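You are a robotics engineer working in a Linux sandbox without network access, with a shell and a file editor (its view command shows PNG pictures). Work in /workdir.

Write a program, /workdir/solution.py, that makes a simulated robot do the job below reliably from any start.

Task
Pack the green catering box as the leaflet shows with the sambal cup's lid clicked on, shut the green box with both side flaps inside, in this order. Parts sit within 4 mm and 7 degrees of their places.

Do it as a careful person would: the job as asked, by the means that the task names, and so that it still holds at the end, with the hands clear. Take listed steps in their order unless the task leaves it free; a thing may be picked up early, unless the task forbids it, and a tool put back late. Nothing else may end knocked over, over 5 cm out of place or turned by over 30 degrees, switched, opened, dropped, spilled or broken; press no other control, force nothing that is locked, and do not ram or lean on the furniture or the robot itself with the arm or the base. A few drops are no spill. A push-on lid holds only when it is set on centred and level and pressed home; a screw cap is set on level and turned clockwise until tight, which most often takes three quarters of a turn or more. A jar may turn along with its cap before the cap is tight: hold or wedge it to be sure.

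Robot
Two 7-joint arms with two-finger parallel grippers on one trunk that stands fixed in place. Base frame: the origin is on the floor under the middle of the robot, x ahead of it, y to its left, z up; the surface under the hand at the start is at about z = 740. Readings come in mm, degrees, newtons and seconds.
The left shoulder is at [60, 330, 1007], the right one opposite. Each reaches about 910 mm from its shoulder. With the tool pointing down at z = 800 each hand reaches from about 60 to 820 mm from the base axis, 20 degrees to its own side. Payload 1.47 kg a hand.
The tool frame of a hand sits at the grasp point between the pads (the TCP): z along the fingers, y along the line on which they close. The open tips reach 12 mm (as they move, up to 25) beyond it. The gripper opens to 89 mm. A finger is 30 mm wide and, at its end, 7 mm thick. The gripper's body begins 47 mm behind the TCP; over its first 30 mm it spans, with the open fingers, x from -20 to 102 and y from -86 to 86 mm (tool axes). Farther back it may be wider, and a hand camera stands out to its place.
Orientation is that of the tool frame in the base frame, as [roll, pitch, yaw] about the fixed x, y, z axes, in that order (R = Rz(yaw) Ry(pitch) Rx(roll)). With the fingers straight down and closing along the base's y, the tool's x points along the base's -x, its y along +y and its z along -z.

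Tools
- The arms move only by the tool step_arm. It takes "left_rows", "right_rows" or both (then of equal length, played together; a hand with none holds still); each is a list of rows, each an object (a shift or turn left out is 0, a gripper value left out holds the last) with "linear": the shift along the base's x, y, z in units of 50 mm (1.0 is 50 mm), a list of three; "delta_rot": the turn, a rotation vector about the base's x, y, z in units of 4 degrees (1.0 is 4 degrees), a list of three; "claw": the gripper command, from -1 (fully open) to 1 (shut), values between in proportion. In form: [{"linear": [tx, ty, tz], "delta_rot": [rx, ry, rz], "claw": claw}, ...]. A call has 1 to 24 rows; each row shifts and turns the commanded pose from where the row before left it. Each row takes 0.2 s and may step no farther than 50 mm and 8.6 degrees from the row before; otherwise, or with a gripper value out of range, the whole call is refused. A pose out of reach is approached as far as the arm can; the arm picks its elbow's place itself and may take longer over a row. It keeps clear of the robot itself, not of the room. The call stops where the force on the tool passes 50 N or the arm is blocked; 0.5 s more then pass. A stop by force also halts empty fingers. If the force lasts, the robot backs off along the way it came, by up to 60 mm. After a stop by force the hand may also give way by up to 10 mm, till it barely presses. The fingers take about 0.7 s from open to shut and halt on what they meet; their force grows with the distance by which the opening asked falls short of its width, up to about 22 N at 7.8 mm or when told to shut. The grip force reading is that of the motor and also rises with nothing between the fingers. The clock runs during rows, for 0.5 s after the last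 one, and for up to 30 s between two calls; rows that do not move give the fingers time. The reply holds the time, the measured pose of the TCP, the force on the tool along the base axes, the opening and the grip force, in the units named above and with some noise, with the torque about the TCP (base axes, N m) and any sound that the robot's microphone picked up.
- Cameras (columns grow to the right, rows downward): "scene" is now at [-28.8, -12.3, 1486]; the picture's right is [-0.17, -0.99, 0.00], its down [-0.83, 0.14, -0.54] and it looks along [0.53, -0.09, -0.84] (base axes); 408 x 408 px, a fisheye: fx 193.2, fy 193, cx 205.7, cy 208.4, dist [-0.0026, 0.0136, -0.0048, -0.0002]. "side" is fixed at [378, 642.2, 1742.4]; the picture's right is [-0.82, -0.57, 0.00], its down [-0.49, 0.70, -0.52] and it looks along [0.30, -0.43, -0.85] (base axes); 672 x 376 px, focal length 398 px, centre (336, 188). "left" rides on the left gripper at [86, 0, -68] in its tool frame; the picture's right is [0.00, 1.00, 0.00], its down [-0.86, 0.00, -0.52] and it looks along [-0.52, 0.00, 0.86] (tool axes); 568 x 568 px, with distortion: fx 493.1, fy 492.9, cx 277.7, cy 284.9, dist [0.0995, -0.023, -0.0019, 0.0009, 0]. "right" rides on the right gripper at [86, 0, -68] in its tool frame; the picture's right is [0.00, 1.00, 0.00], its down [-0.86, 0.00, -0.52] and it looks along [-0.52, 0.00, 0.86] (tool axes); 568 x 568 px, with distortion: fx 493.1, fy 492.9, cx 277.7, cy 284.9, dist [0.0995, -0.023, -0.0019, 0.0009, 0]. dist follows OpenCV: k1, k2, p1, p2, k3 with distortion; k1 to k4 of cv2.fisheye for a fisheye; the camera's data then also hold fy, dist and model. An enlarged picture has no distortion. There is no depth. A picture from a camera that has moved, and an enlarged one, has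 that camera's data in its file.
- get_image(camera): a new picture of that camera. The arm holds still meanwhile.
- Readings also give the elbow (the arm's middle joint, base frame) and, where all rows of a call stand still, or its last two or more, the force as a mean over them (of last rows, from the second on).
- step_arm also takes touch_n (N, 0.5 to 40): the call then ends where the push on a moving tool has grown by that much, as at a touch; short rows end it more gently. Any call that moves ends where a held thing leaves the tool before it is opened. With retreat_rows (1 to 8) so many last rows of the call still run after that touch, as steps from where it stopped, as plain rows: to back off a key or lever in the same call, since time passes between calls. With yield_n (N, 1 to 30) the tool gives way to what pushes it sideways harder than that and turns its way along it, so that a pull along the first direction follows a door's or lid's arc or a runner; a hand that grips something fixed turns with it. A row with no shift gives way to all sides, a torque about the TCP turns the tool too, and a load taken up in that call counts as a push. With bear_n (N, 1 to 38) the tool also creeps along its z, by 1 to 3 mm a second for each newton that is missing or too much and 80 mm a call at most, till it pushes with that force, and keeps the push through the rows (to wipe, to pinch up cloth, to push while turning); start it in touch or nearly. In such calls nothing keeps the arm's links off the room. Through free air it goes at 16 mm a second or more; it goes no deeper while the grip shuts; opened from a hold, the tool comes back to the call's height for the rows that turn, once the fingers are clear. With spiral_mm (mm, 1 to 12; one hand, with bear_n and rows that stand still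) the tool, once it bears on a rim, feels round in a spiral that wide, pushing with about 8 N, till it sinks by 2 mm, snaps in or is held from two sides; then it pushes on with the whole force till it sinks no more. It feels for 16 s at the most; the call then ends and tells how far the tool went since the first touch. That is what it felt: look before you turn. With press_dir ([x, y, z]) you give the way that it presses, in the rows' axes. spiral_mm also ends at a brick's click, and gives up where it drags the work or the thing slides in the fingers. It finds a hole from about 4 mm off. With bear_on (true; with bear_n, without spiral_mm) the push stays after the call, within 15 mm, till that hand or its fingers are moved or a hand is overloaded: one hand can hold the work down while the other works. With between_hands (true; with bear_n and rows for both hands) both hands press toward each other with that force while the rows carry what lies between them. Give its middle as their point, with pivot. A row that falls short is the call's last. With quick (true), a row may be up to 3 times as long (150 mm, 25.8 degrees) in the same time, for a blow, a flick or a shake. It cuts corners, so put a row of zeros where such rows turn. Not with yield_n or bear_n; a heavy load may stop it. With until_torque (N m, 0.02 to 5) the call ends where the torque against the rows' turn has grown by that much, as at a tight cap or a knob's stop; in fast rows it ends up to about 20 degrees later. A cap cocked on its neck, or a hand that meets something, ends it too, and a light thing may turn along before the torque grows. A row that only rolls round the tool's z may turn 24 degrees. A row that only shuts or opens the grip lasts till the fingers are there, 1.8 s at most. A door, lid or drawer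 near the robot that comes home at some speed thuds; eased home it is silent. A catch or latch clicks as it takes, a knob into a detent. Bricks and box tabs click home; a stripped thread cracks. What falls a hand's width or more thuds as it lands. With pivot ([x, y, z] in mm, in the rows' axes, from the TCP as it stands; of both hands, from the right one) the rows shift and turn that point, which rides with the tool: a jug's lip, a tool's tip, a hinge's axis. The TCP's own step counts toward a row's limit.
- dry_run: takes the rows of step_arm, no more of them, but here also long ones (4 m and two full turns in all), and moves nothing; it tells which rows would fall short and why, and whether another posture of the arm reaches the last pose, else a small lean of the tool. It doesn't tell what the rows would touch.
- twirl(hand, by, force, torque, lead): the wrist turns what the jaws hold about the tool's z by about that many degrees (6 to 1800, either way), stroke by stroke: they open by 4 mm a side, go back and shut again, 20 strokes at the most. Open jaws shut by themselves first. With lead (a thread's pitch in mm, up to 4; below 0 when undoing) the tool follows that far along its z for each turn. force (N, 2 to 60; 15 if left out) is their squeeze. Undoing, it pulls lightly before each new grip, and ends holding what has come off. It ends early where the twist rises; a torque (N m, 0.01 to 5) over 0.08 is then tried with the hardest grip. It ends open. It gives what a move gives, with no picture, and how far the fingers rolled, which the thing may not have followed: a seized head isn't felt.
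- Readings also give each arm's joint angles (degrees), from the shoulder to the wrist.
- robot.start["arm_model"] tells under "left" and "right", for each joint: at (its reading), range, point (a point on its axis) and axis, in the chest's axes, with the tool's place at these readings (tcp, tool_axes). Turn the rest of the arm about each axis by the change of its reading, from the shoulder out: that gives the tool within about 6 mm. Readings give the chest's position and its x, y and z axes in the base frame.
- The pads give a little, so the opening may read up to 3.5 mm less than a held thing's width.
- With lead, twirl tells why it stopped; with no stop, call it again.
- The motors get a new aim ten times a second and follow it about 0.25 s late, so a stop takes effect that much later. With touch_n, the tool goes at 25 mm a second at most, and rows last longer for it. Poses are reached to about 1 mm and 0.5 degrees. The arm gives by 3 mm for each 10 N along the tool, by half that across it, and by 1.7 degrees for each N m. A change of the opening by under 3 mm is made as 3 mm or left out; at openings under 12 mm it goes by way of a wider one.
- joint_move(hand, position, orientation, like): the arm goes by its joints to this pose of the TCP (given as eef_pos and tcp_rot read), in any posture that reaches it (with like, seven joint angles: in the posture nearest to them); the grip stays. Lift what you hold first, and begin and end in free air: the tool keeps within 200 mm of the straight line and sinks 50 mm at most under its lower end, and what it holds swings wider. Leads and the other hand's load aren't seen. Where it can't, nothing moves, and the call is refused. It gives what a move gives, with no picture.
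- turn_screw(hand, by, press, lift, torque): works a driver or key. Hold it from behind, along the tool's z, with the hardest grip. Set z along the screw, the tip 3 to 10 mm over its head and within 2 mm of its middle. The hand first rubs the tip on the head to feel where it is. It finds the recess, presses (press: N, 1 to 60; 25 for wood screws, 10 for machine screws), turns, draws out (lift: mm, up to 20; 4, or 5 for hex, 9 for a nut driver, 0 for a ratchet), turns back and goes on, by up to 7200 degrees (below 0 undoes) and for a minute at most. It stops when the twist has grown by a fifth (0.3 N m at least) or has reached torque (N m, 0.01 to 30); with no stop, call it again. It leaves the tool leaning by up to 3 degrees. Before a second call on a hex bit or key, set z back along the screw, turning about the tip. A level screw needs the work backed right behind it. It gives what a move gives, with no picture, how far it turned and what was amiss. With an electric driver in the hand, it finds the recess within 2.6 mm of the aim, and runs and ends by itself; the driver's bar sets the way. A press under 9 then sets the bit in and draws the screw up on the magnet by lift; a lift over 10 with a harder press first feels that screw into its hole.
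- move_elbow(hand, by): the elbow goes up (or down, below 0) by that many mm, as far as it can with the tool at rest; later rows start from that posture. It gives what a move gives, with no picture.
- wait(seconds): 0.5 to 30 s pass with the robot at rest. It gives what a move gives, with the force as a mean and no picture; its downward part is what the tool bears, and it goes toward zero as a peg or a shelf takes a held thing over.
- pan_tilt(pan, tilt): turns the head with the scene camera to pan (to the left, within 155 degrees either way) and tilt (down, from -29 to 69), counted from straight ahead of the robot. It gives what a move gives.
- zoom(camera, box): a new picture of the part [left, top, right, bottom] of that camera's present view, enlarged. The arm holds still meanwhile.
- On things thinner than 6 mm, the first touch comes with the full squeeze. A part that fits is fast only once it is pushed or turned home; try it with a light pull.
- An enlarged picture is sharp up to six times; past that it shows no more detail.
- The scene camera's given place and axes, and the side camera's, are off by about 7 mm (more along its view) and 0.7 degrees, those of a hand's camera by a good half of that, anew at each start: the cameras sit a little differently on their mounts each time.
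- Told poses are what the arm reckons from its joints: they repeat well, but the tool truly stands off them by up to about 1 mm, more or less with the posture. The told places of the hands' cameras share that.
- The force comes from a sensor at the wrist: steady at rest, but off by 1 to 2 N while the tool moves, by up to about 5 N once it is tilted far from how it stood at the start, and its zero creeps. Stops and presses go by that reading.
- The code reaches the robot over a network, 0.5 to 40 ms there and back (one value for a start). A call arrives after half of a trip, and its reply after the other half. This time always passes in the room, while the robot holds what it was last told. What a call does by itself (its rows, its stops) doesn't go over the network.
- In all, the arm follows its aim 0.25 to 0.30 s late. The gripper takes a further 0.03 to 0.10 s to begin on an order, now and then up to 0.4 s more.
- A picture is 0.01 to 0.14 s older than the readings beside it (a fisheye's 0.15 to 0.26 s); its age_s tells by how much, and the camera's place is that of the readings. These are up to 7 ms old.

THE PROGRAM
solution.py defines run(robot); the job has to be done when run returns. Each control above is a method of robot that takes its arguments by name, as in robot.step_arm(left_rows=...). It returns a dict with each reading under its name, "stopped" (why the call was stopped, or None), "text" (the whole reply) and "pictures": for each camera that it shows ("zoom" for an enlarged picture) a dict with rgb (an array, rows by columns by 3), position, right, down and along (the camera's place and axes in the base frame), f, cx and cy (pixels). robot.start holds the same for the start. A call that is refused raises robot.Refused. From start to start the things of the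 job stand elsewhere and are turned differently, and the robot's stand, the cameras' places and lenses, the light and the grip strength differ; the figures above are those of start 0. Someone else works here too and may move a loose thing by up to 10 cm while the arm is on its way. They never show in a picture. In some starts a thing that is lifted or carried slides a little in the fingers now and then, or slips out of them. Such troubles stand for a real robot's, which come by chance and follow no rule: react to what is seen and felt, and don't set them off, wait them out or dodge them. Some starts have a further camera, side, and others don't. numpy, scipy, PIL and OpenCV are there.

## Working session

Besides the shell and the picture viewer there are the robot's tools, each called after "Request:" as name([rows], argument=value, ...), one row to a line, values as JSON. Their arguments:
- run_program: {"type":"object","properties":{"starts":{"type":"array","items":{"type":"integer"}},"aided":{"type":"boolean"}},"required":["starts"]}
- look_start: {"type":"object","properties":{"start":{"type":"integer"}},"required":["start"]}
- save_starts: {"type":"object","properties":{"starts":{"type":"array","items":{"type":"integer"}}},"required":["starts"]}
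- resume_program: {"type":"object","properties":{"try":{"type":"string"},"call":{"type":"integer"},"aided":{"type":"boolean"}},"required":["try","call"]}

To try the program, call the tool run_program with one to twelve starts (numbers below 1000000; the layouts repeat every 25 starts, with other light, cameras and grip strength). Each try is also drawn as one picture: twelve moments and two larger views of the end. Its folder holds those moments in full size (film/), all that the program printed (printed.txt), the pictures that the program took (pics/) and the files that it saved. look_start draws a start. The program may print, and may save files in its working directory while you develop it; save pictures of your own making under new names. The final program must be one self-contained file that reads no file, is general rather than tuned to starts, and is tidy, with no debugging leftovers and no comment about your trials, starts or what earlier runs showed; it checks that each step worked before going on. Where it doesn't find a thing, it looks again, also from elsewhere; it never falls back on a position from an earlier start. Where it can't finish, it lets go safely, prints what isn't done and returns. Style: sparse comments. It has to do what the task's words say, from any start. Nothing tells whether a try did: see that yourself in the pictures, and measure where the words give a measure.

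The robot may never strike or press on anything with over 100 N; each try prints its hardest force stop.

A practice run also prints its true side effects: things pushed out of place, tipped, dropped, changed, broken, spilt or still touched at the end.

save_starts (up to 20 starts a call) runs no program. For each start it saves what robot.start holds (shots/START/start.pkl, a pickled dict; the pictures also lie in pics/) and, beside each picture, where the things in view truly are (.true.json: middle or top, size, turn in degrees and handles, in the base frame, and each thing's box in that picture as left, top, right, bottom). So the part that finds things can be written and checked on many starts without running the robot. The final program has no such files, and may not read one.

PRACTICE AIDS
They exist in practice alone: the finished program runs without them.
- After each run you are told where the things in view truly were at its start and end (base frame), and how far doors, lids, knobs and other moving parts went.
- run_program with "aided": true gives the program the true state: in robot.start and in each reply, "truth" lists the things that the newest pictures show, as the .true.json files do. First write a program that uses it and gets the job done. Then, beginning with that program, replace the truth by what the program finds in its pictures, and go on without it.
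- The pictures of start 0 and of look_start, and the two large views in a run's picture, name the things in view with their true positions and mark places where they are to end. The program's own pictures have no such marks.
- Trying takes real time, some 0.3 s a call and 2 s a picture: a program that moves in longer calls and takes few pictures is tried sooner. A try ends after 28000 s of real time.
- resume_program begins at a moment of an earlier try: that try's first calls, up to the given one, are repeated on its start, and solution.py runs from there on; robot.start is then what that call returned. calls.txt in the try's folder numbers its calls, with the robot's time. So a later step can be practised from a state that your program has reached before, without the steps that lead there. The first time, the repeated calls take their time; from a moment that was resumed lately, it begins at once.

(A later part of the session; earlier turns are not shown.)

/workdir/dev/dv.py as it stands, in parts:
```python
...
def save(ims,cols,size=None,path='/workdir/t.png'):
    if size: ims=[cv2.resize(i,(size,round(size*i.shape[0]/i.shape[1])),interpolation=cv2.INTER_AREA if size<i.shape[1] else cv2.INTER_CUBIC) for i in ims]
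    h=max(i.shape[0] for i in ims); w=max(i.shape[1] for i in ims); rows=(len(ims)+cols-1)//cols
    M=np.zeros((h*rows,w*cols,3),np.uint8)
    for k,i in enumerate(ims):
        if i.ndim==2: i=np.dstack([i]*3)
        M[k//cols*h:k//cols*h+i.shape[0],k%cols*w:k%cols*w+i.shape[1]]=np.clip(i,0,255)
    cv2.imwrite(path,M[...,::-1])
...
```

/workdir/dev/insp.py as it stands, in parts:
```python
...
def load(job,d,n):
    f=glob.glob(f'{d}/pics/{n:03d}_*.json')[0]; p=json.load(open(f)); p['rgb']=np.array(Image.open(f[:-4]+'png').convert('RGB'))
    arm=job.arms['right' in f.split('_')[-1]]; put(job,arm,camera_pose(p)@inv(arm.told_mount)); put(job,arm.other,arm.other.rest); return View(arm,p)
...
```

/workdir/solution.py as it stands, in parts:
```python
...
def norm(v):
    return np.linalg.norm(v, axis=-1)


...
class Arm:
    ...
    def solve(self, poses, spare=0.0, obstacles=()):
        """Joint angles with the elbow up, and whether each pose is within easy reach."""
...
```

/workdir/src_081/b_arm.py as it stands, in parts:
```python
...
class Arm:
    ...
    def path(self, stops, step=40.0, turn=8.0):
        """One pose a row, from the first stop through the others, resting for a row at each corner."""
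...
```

View /tmp/mont81.png

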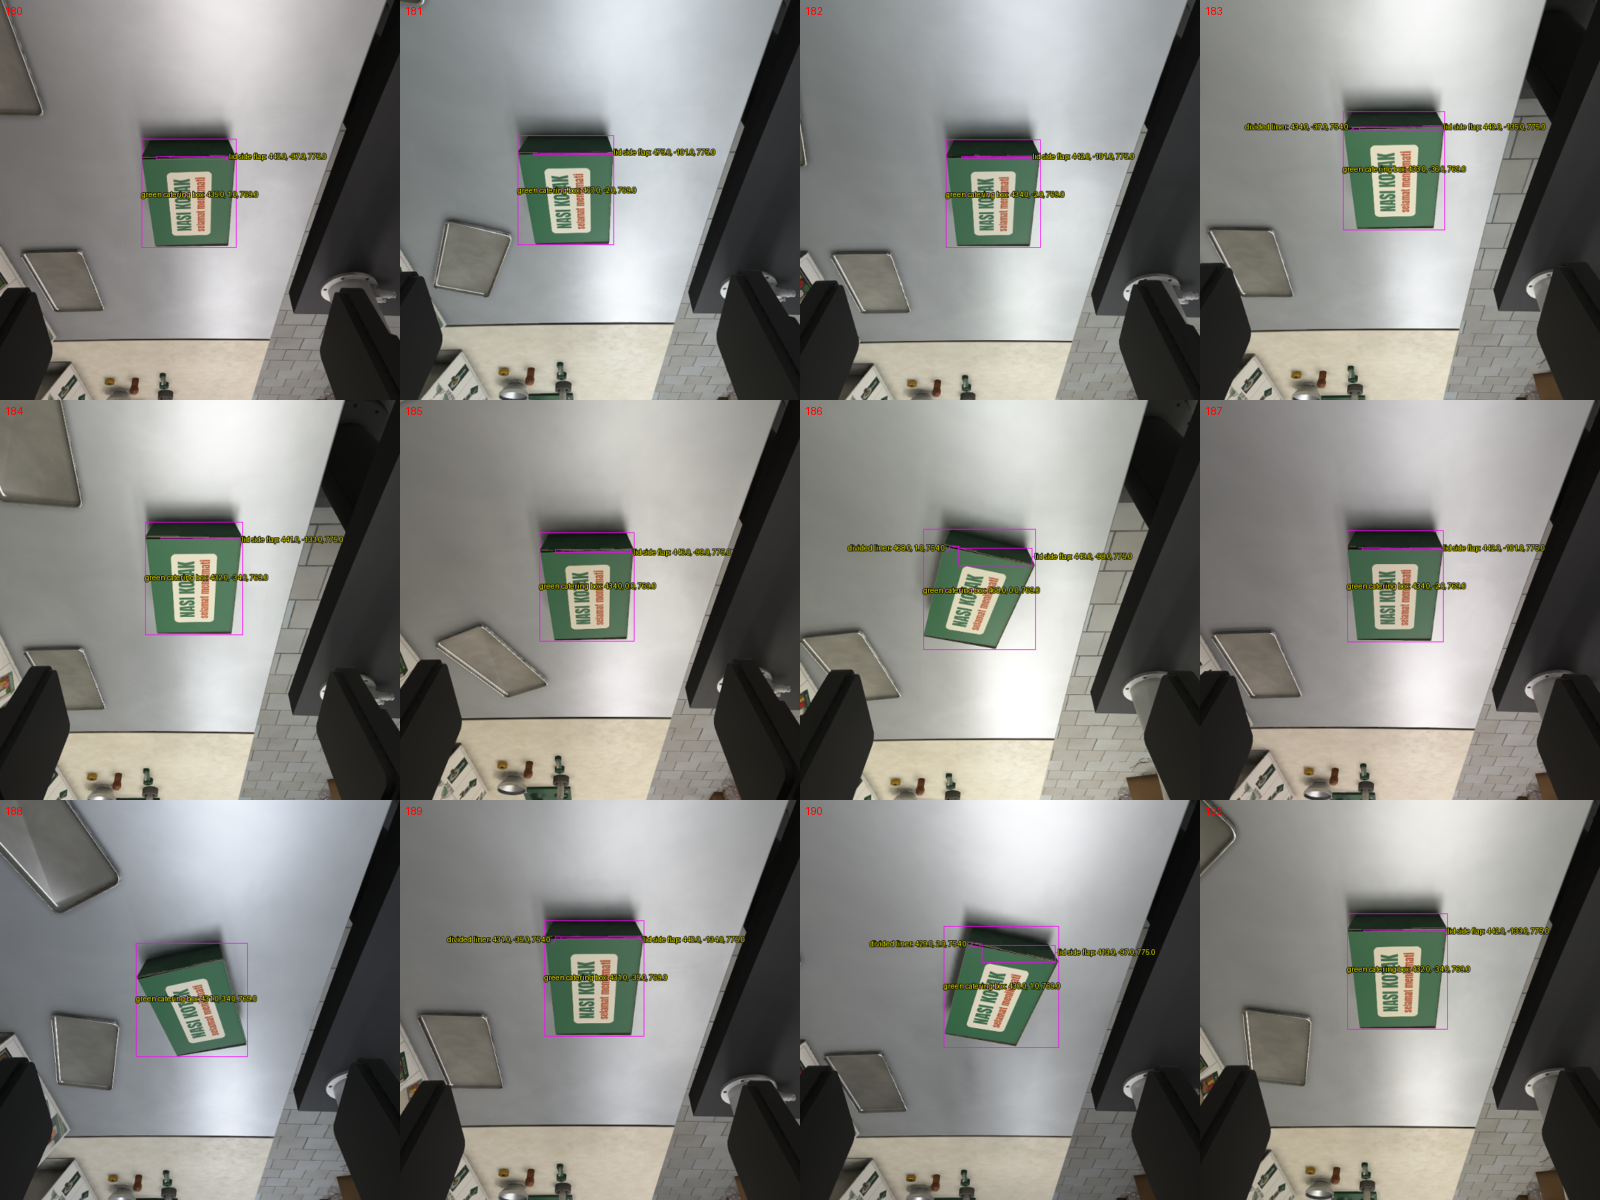

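```bash
cd /workdir; cat runs/081_start188/printed.txt | tail -40; ls runs/081_start188/pics/*.png | tail -40; grep -n "def \|^class " solution.py | head -150; wc -l solution.py
```

```text
Trying again: the liner is not where it was
Trying again: the right hand has no free way
The box is packed and shut.
runs/081_start188/pics/468_right.png
runs/081_start188/pics/471_right.png
runs/081_start188/pics/473_right.png
runs/081_start188/pics/479_right.png
runs/081_start188/pics/485_right.png
runs/081_start188/pics/487_right.png
runs/081_start188/pics/497_right.png
runs/081_start188/pics/499_right.png
runs/081_start188/pics/501_right.png
runs/081_start188/pics/505_right.png
runs/081_start188/pics/507_right.png
runs/081_start188/pics/511_right.png
runs/081_start188/pics/518_right.png
runs/081_start188/pics/520_right.png
runs/081_start188/pics/529_right.png
runs/081_start188/pics/531_right.png
runs/081_start188/pics/565_left.png
runs/081_start188/pics/567_left.png
runs/081_start188/pics/569_left.png
runs/081_start188/pics/571_left.png
runs/081_start188/pics/573_left.png
runs/081_start188/pics/576_right.png
runs/081_start188/pics/578_right.png
runs/081_start188/pics/580_right.png
runs/081_start188/pics/585_left.png
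runs/081_start188/pics/595_right.png
runs/081_start188/pics/617_left.png
runs/081_start188/pics/619_left.png
runs/081_start188/pics/621_left.png
runs/081_start188/pics/625_right.png
runs/081_start188/pics/627_right.png
runs/081_start188/pics/629_right.png
runs/081_start188/pics/633_left.png
runs/081_start188/pics/636_right.png
runs/081_start188/pics/649_left.png
runs/081_start188/pics/651_left.png
runs/081_start188/pics/653_left.png
runs/081_start188/pics/657_right.png
runs/081_start188/pics/659_right.png
runs/081_start188/pics/661_right.png
17:class Trouble(Exception):
21:class OutOfSight(Trouble):
27:def shift(x=0.0, y=0.0, z=0.0):
33:def spin(vector):
39:def rx(angle):
43:def ry(angle):
47:def rz(angle):
51:def inv(pose):
55:def apply(pose, points):
59:def norm(v):
63:def unit(v):
67:def apart(a, b):
71:def wrap(angle):
75:def bearing(v):
79:def yaw_of(pose):
83:def tilt_of(pose):
87:def level(pose):
91:def turn_between(a, b):
95:def downward(heading, lean=0.0):
100:def block(xs, ys, zs, pose=np.eye(4)):
106:def carried(pose, blocks):
110:def stacked(blocks):
114:def distances(points, blocks):
121:def clearance(some, others, beyond=80.0, sweep=np.zeros(3)):
139:def hidden(blocks, points, eye):
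157:def tip(width):
162:def finger_blocks(width):
180:def hand_blocks(width):
189:class Arm:
190:    def __init__(self, rig, name):
203:    def read(self, key):
207:    def pose(self):
213:    def width(self):
217:    def force(self):
221:    def burden(self):
224:    def azimuth(self, point):
227:    def twist(self, pose):
231:    def forward(self, joints):
244:    def leeway(self, poses, points, obstacles):
253:    def converge(self, joints, poses, rounds, swivel=False):
266:    def solve(self, poses, spare=0.0, obstacles=()):
276:    def steady_rows(self, poses):
285:    def glide(self, a, b, share):
294:    def path(self, stops, step=40.0, turn=8.0):
304:    def grip(self, width):
307:    def swing(self, pose, joints):
314:class Rig:
315:    def __init__(self, robot):
320:    def call(self, tool, **arguments):
329:    def play(self, paths, **options):
344:def viewpoint(target, distance, heading, slant=0.0):
378:def middle(name, pose):
382:def lid_frame(angle):
387:def flap_frame(side, angle, fold):
391:def box_blocks(angle, *folds):
403:def solid(name):
416:def alike(name):
422:class Scene:
425:    def __init__(self):
429:    def after(self, name, pose):
435:    def shape(self, name):
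438:    def blocks(self, *without):
441:    def obstacles(self, *without):
449:    def rims(self, name):
454:    def inside(self, name):
459:    def stands(self, name):
462:    def contents(self):
465:    def move(self, name, pose):
473:    def target(self, name):
478:    def error(self, name):
484:    def remedy(self, name):
490:    def floors(self, name, point):
498:    def capped(self):
501:    def packed(self, name):
509:def pinch(point, heading, lean, width, depth=0.0, roll=0.0):
532:def grasps(name):
550:def fork(side, angle, fold, width=7.0, back=0.0, aside=0.0, out=0.0):
573:def corners(xs, ys, zs):
577:def ring(radius, height, count=40):
582:def pillow(half, powers):
594:def drumstick(sections):
617:def laid(name, pose, floor):
623:def box_form(angle, *folds):
633:def wall_form(eye):
644:def pad_form(width):
653:def camera_pose(picture):
659:def likeness(tone, rgb):
670:def contrast(a, b):
675:class View:
676:    def __init__(self, arm, picture):
682:    def camera(self):
685:    def project(self, points, camera=None):
695:    def framed(self, pixels, border=4):
698:    def colour(self, pixels):
703:    def fingers(self):
706:    def outline(self, parts, spacing, camera=None, common=False):
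731:    def edges(self, tone, pixels, normals, reach):
750:def best_guess(slope, profiles, pull, reach):
762:def adjust(terms, start, spread, reaches):
776:            def spots(form):
803:def nudged(pose, values):
814:def form(name, pose, hinges):
818:def plan_view(views, height, cover):
831:def candidates(name, half, layers, allowed, contents=()):
845:    def mean(mask):
876:class Eyes:
877:    def __init__(self, rig, scene):
880:    def snap(self, arm):
883:    def cover(self, name, view):
887:    def balance(self, views):
892:    def calibrate(self, views, sightings):
894:        def camera(view, values):
897:        def pads(view):
900:        def placed(name, values):
904:        def thing(view, name):
922:    def terms(self, name, view, guess, hinges, motion):
924:        def model(parts):
927:        def box(values):
945:    def fit(self, name, views, guess, spread=UPRIGHT, reaches=(12, 5, 3, 3), axes=np.eye(4), riders=(), hinges=None):
949:        def motion(values):
960:    def fit_box(self, views, guess):
970:    def search(self, name, views, rests=(np.eye(4),), floor=TABLE, allowed=True):
987:    def judge(self, name, views, pose):
992:    def locate(self, name, views, point):
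1010:    def locate_box(self, views, point):
1015:    def pattern(self, name, view, pose, margin=-1):
1026:    def top_side(self, name, views, pose):
1028:        def merit(pose):
1037:    def hollow_up(self, views, pose):
1057:def raised(pose, height):
1061:def hover(pose, grasp, out=UP):
1066:def route(arm, start, goal, body, obstacles, box=None, margin=10.0, spare=0.0):
1068:    def gap(pose):
1071:    def free(pose):
1074:    def passable(a, b):
1109:def can_swing(arm, goal, obstacles, margin=25.0):
1118:def room_for_hand(pose, width, obstacles, out=UP):
1123:def straddles(scene, pose, width):
1129:def shunned(scene, poses):
1135:def strain(arm, poses, obstacles):
1147:def transfers(arms, scene, name, goal, leeway=0.0, enough=4):
1179:def can_pick(arms, scene, name):
1188:def carrying_route(scene, name, way, goal):
1195:def best_transfer(arms, scene, name, goal, leeway=0.0):
1207:def way_out(scene, arm):
1225:def odd_grasps(name, pose):
1244:def attitudes():
1249:def footing(name, grasp, grip, rest):
1262:def odd_transfers(arms, scene, name, rest):
1281:def landings(scene, name, way, release):
2228 solution.py
```

```bash
cd /workdir; python3 - <<'E'
from PIL import Image, ImageDraw
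import glob,os
fs=sorted(glob.glob('runs/081_start188/pics/*.png'))[-30:]
M=Image.new('RGB',(6*280,5*280))
for i,f in enumerate(fs):
    im=Image.open(f).convert('RGB').resize((280,280))
    ImageDraw.Draw(im).text((5,5),os.path.basename(f),fill=(255,0,0))
    M.paste(im,((i%6)*280,(i//6)*280))
M.save('/tmp/m188.png')
E
```

```text
(no output)
```

View /tmp/m188.png

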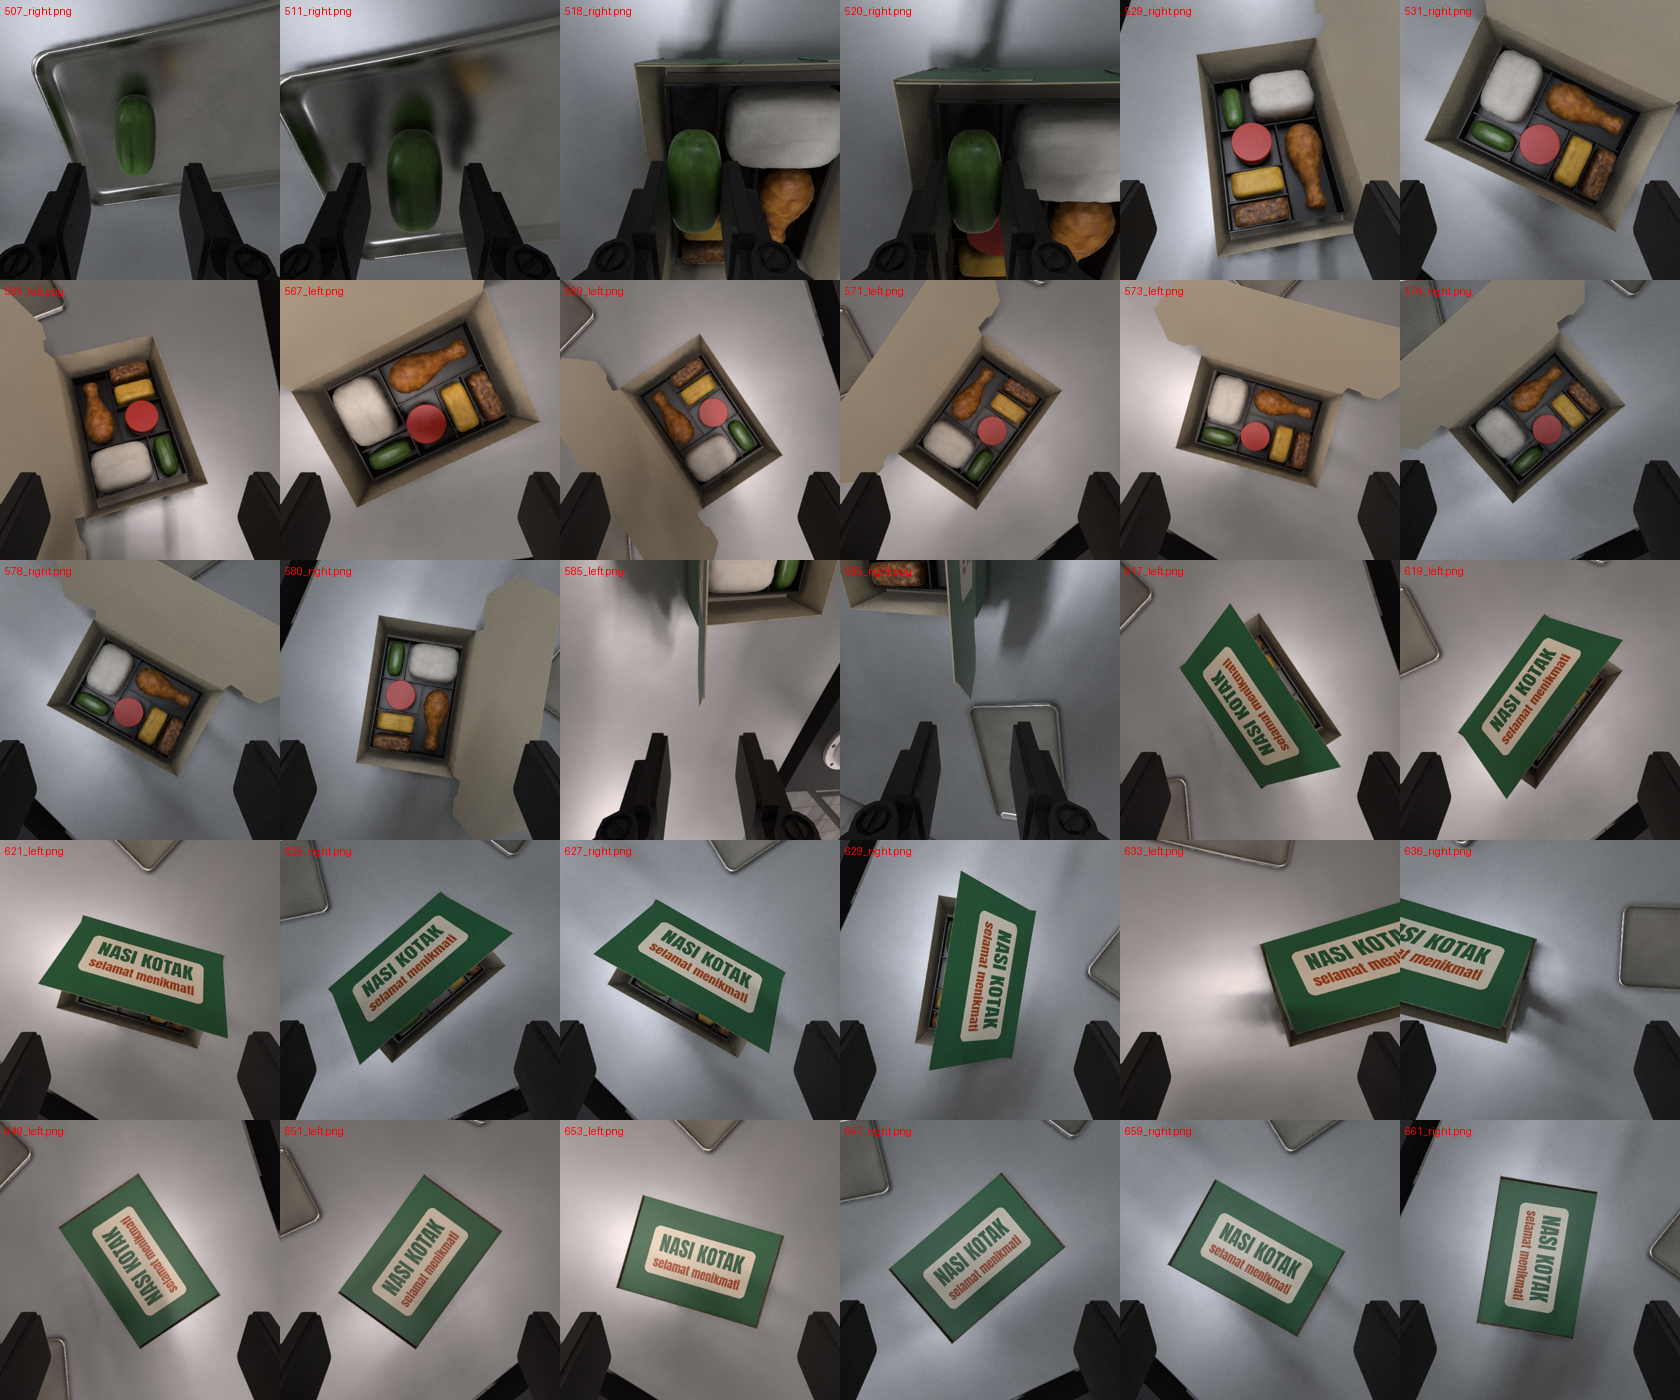

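```bash
cd /workdir; cat runs/081_start188/pics/571_left.json; echo; python3 - <<'E'
import json, numpy as np, cv2
from PIL import Image
d='runs/081_start188/pics/'
def ray(j,px):
    K=np.array([[j['f'],0,j['cx']],[0,j.get('fy',j['f']),j['cy']],[0,0,1]])
    u=cv2.undistortPoints(np.array(px,float).reshape(-1,1,2),K,np.array(j.get('dist',[0]*5),float)).reshape(-1,2)
    return np.array(j['position']), u[:,:1]*np.array(j['right'])+u[:,1:]*np.array(j['down'])+np.array(j['along'])
def blob(rgb,kind):
    r,g,b=[rgb[...,i].astype(float) for i in range(3)]
    m=(g>1.2*r)&(g>1.2*b)&(g>22) if kind=='cuc' else (r>1.6*g)&(r>1.5*b)&(b>0.8*g)&(r>90)
    m=cv2.morphologyEx(m.astype('u1'),cv2.MORPH_OPEN,np.ones((5,5),'u1'))
    n,l,s,c=cv2.connectedComponentsWithStats(m)
    k=1+np.argmax(s[1:,4]); ys,xs=np.nonzero(l==k)
    return cv2.convexHull(np.c_[xs,ys].astype('f4')).reshape(-1,2)
for group in (['565_left','567_left','569_left','571_left','573_left'],['529_right','531_right','576_right','578_right','580_right']):
    res={}
    for kind in ('cuc','cup'):
        A=np.zeros((3,3));B=np.zeros(3);hs=[]
        for f in group:
            j=json.load(open(d+f+'.json')); rgb=np.array(Image.open(d+f+'.png').convert('RGB'))
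            h=blob(rgb,kind); M=cv2.moments(h); o,v=ray(j,[[M['m10']/M['m00'],M['m01']/M['m00']]]); v=v[0]/np.linalg.norm(v[0])
            P=np.eye(3)-np.outer(v,v);A+=P;B+=P@o;hs.append((j,h))
        p=np.linalg.solve(A,B);res[kind]=p
        if kind=='cuc':
            an=[]
            for j,h in hs:
                o,v=ray(j,h); q=(o+v*((p[2]-o[2])/v[:,2:]))[:,:2].astype('f4'); M=cv2.moments(q)
                an.append(np.degrees(.5*np.arctan2(2*M['mu11'],M['mu20']-M['mu02']))%180)
            print('cuc',p.round(1),'axis',np.round(an,0))
        else: print('cup',p.round(1),'(true 408, 27)')
    a=np.radians(-75);R=np.array([[np.cos(a),np.sin(a)],[-np.sin(a),np.cos(a)]])
    for name,c in (('raw',res['cuc'][:2]),('tied to cup',res['cuc'][:2]-res['cup'][:2]+[408,27])):
        print(name,'error vs box',np.linalg.norm(R@(c-[431,34])-[-55.6,-40.8]).round(1),'vs liner',np.linalg.norm(R@(c-[431,32])-[-55.6,-40.8]).round(1))
E
grep -n "open(\|truth\|imwrite\|pickle\|\.save(" solution.py; grep -n "#" solution.py | head -40
```

```text
{"position": [431.3, 32.2, 1148.5], "right": [-0.6267, -0.7793, -0.0024], "down": [-0.7793, 0.6267, -0.0023], "along": [0.0034, 0.0004, -1.0], "f": 493.1, "cx": 277.7, "cy": 284.9, "fy": 492.9, "dist": [0.0995, -0.023, -0.0019, 0.0009, 0], "model": "radial", "age_s": 0.091}
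cuc [374.1  75.4 753.9] axis [106. 103. 105. 103. 106.]
cup [406.4  24.8 767.9] (true 408, 27)
raw error vs box 3.6 vs liner 3.1
tied to cup error vs box 1.5 vs liner 2.8
cuc [380.4  80.1 766.2] axis [105. 105. 104. 104. 106.]
cup [410.9  31.6 786.4] (true 408, 27)
raw error vs box 4.3 vs liner 5.9
tied to cup error vs box 1.7 vs liner 0.4
25:# ---------------------------------------------------------------- geometry
152:# ---------------------------------------------------------------- the gripper, in its tool frame
184:# ---------------------------------------------------------------- the arms
349:# ---------------------------------------------------------------- the things, each with its origin in the middle of its base
373:# How a thing may come to lie after a fall, and from what tilt it drops back onto its base.
507:# ---------------------------------------------------------------- how each thing is held
556:# ---------------------------------------------------------------- what the things look like
558:# Ranges of log(red/green), log(green/blue) and log(green), all counted from the table's grey.
613:# Things with the same outline upside down: the frame about whose x they turn over, and a corner of their top in it.
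651:# ---------------------------------------------------------------- pictures
737:        if tone == 'walls':  # darker than the level faces above and below them
808:# ---------------------------------------------------------------- finding the things
839:    if name in PALE:  # the steel dishes have this hue too, but are not light from every side
863:# How far a fit may stray from its guess, along and about three axes.
1050:# ---------------------------------------------------------------- planning
1419:# ---------------------------------------------------------------- the job
1435:    # ------------------------------------------------------------ getting about
1530:    # ------------------------------------------------------------ looking
1665:    # ------------------------------------------------------------ handling
1704:            if gentle or arm.grip(asked):  # loose tofu, or food that has shifted, is taken anew rather than squeezed harder
1878:        if sum(apart(pose, self.scene.at[name]) < 45 for pose in self.scene.failed) in (2, 4, 6):  # the usual grips do not get it
2039:    # ------------------------------------------------------------ the steps
2131:            for angles in np.linspace(lid, HALF_SHUT, 21)[1:].reshape(5, 4):  # the pinching hand keeps the box down on the table
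```

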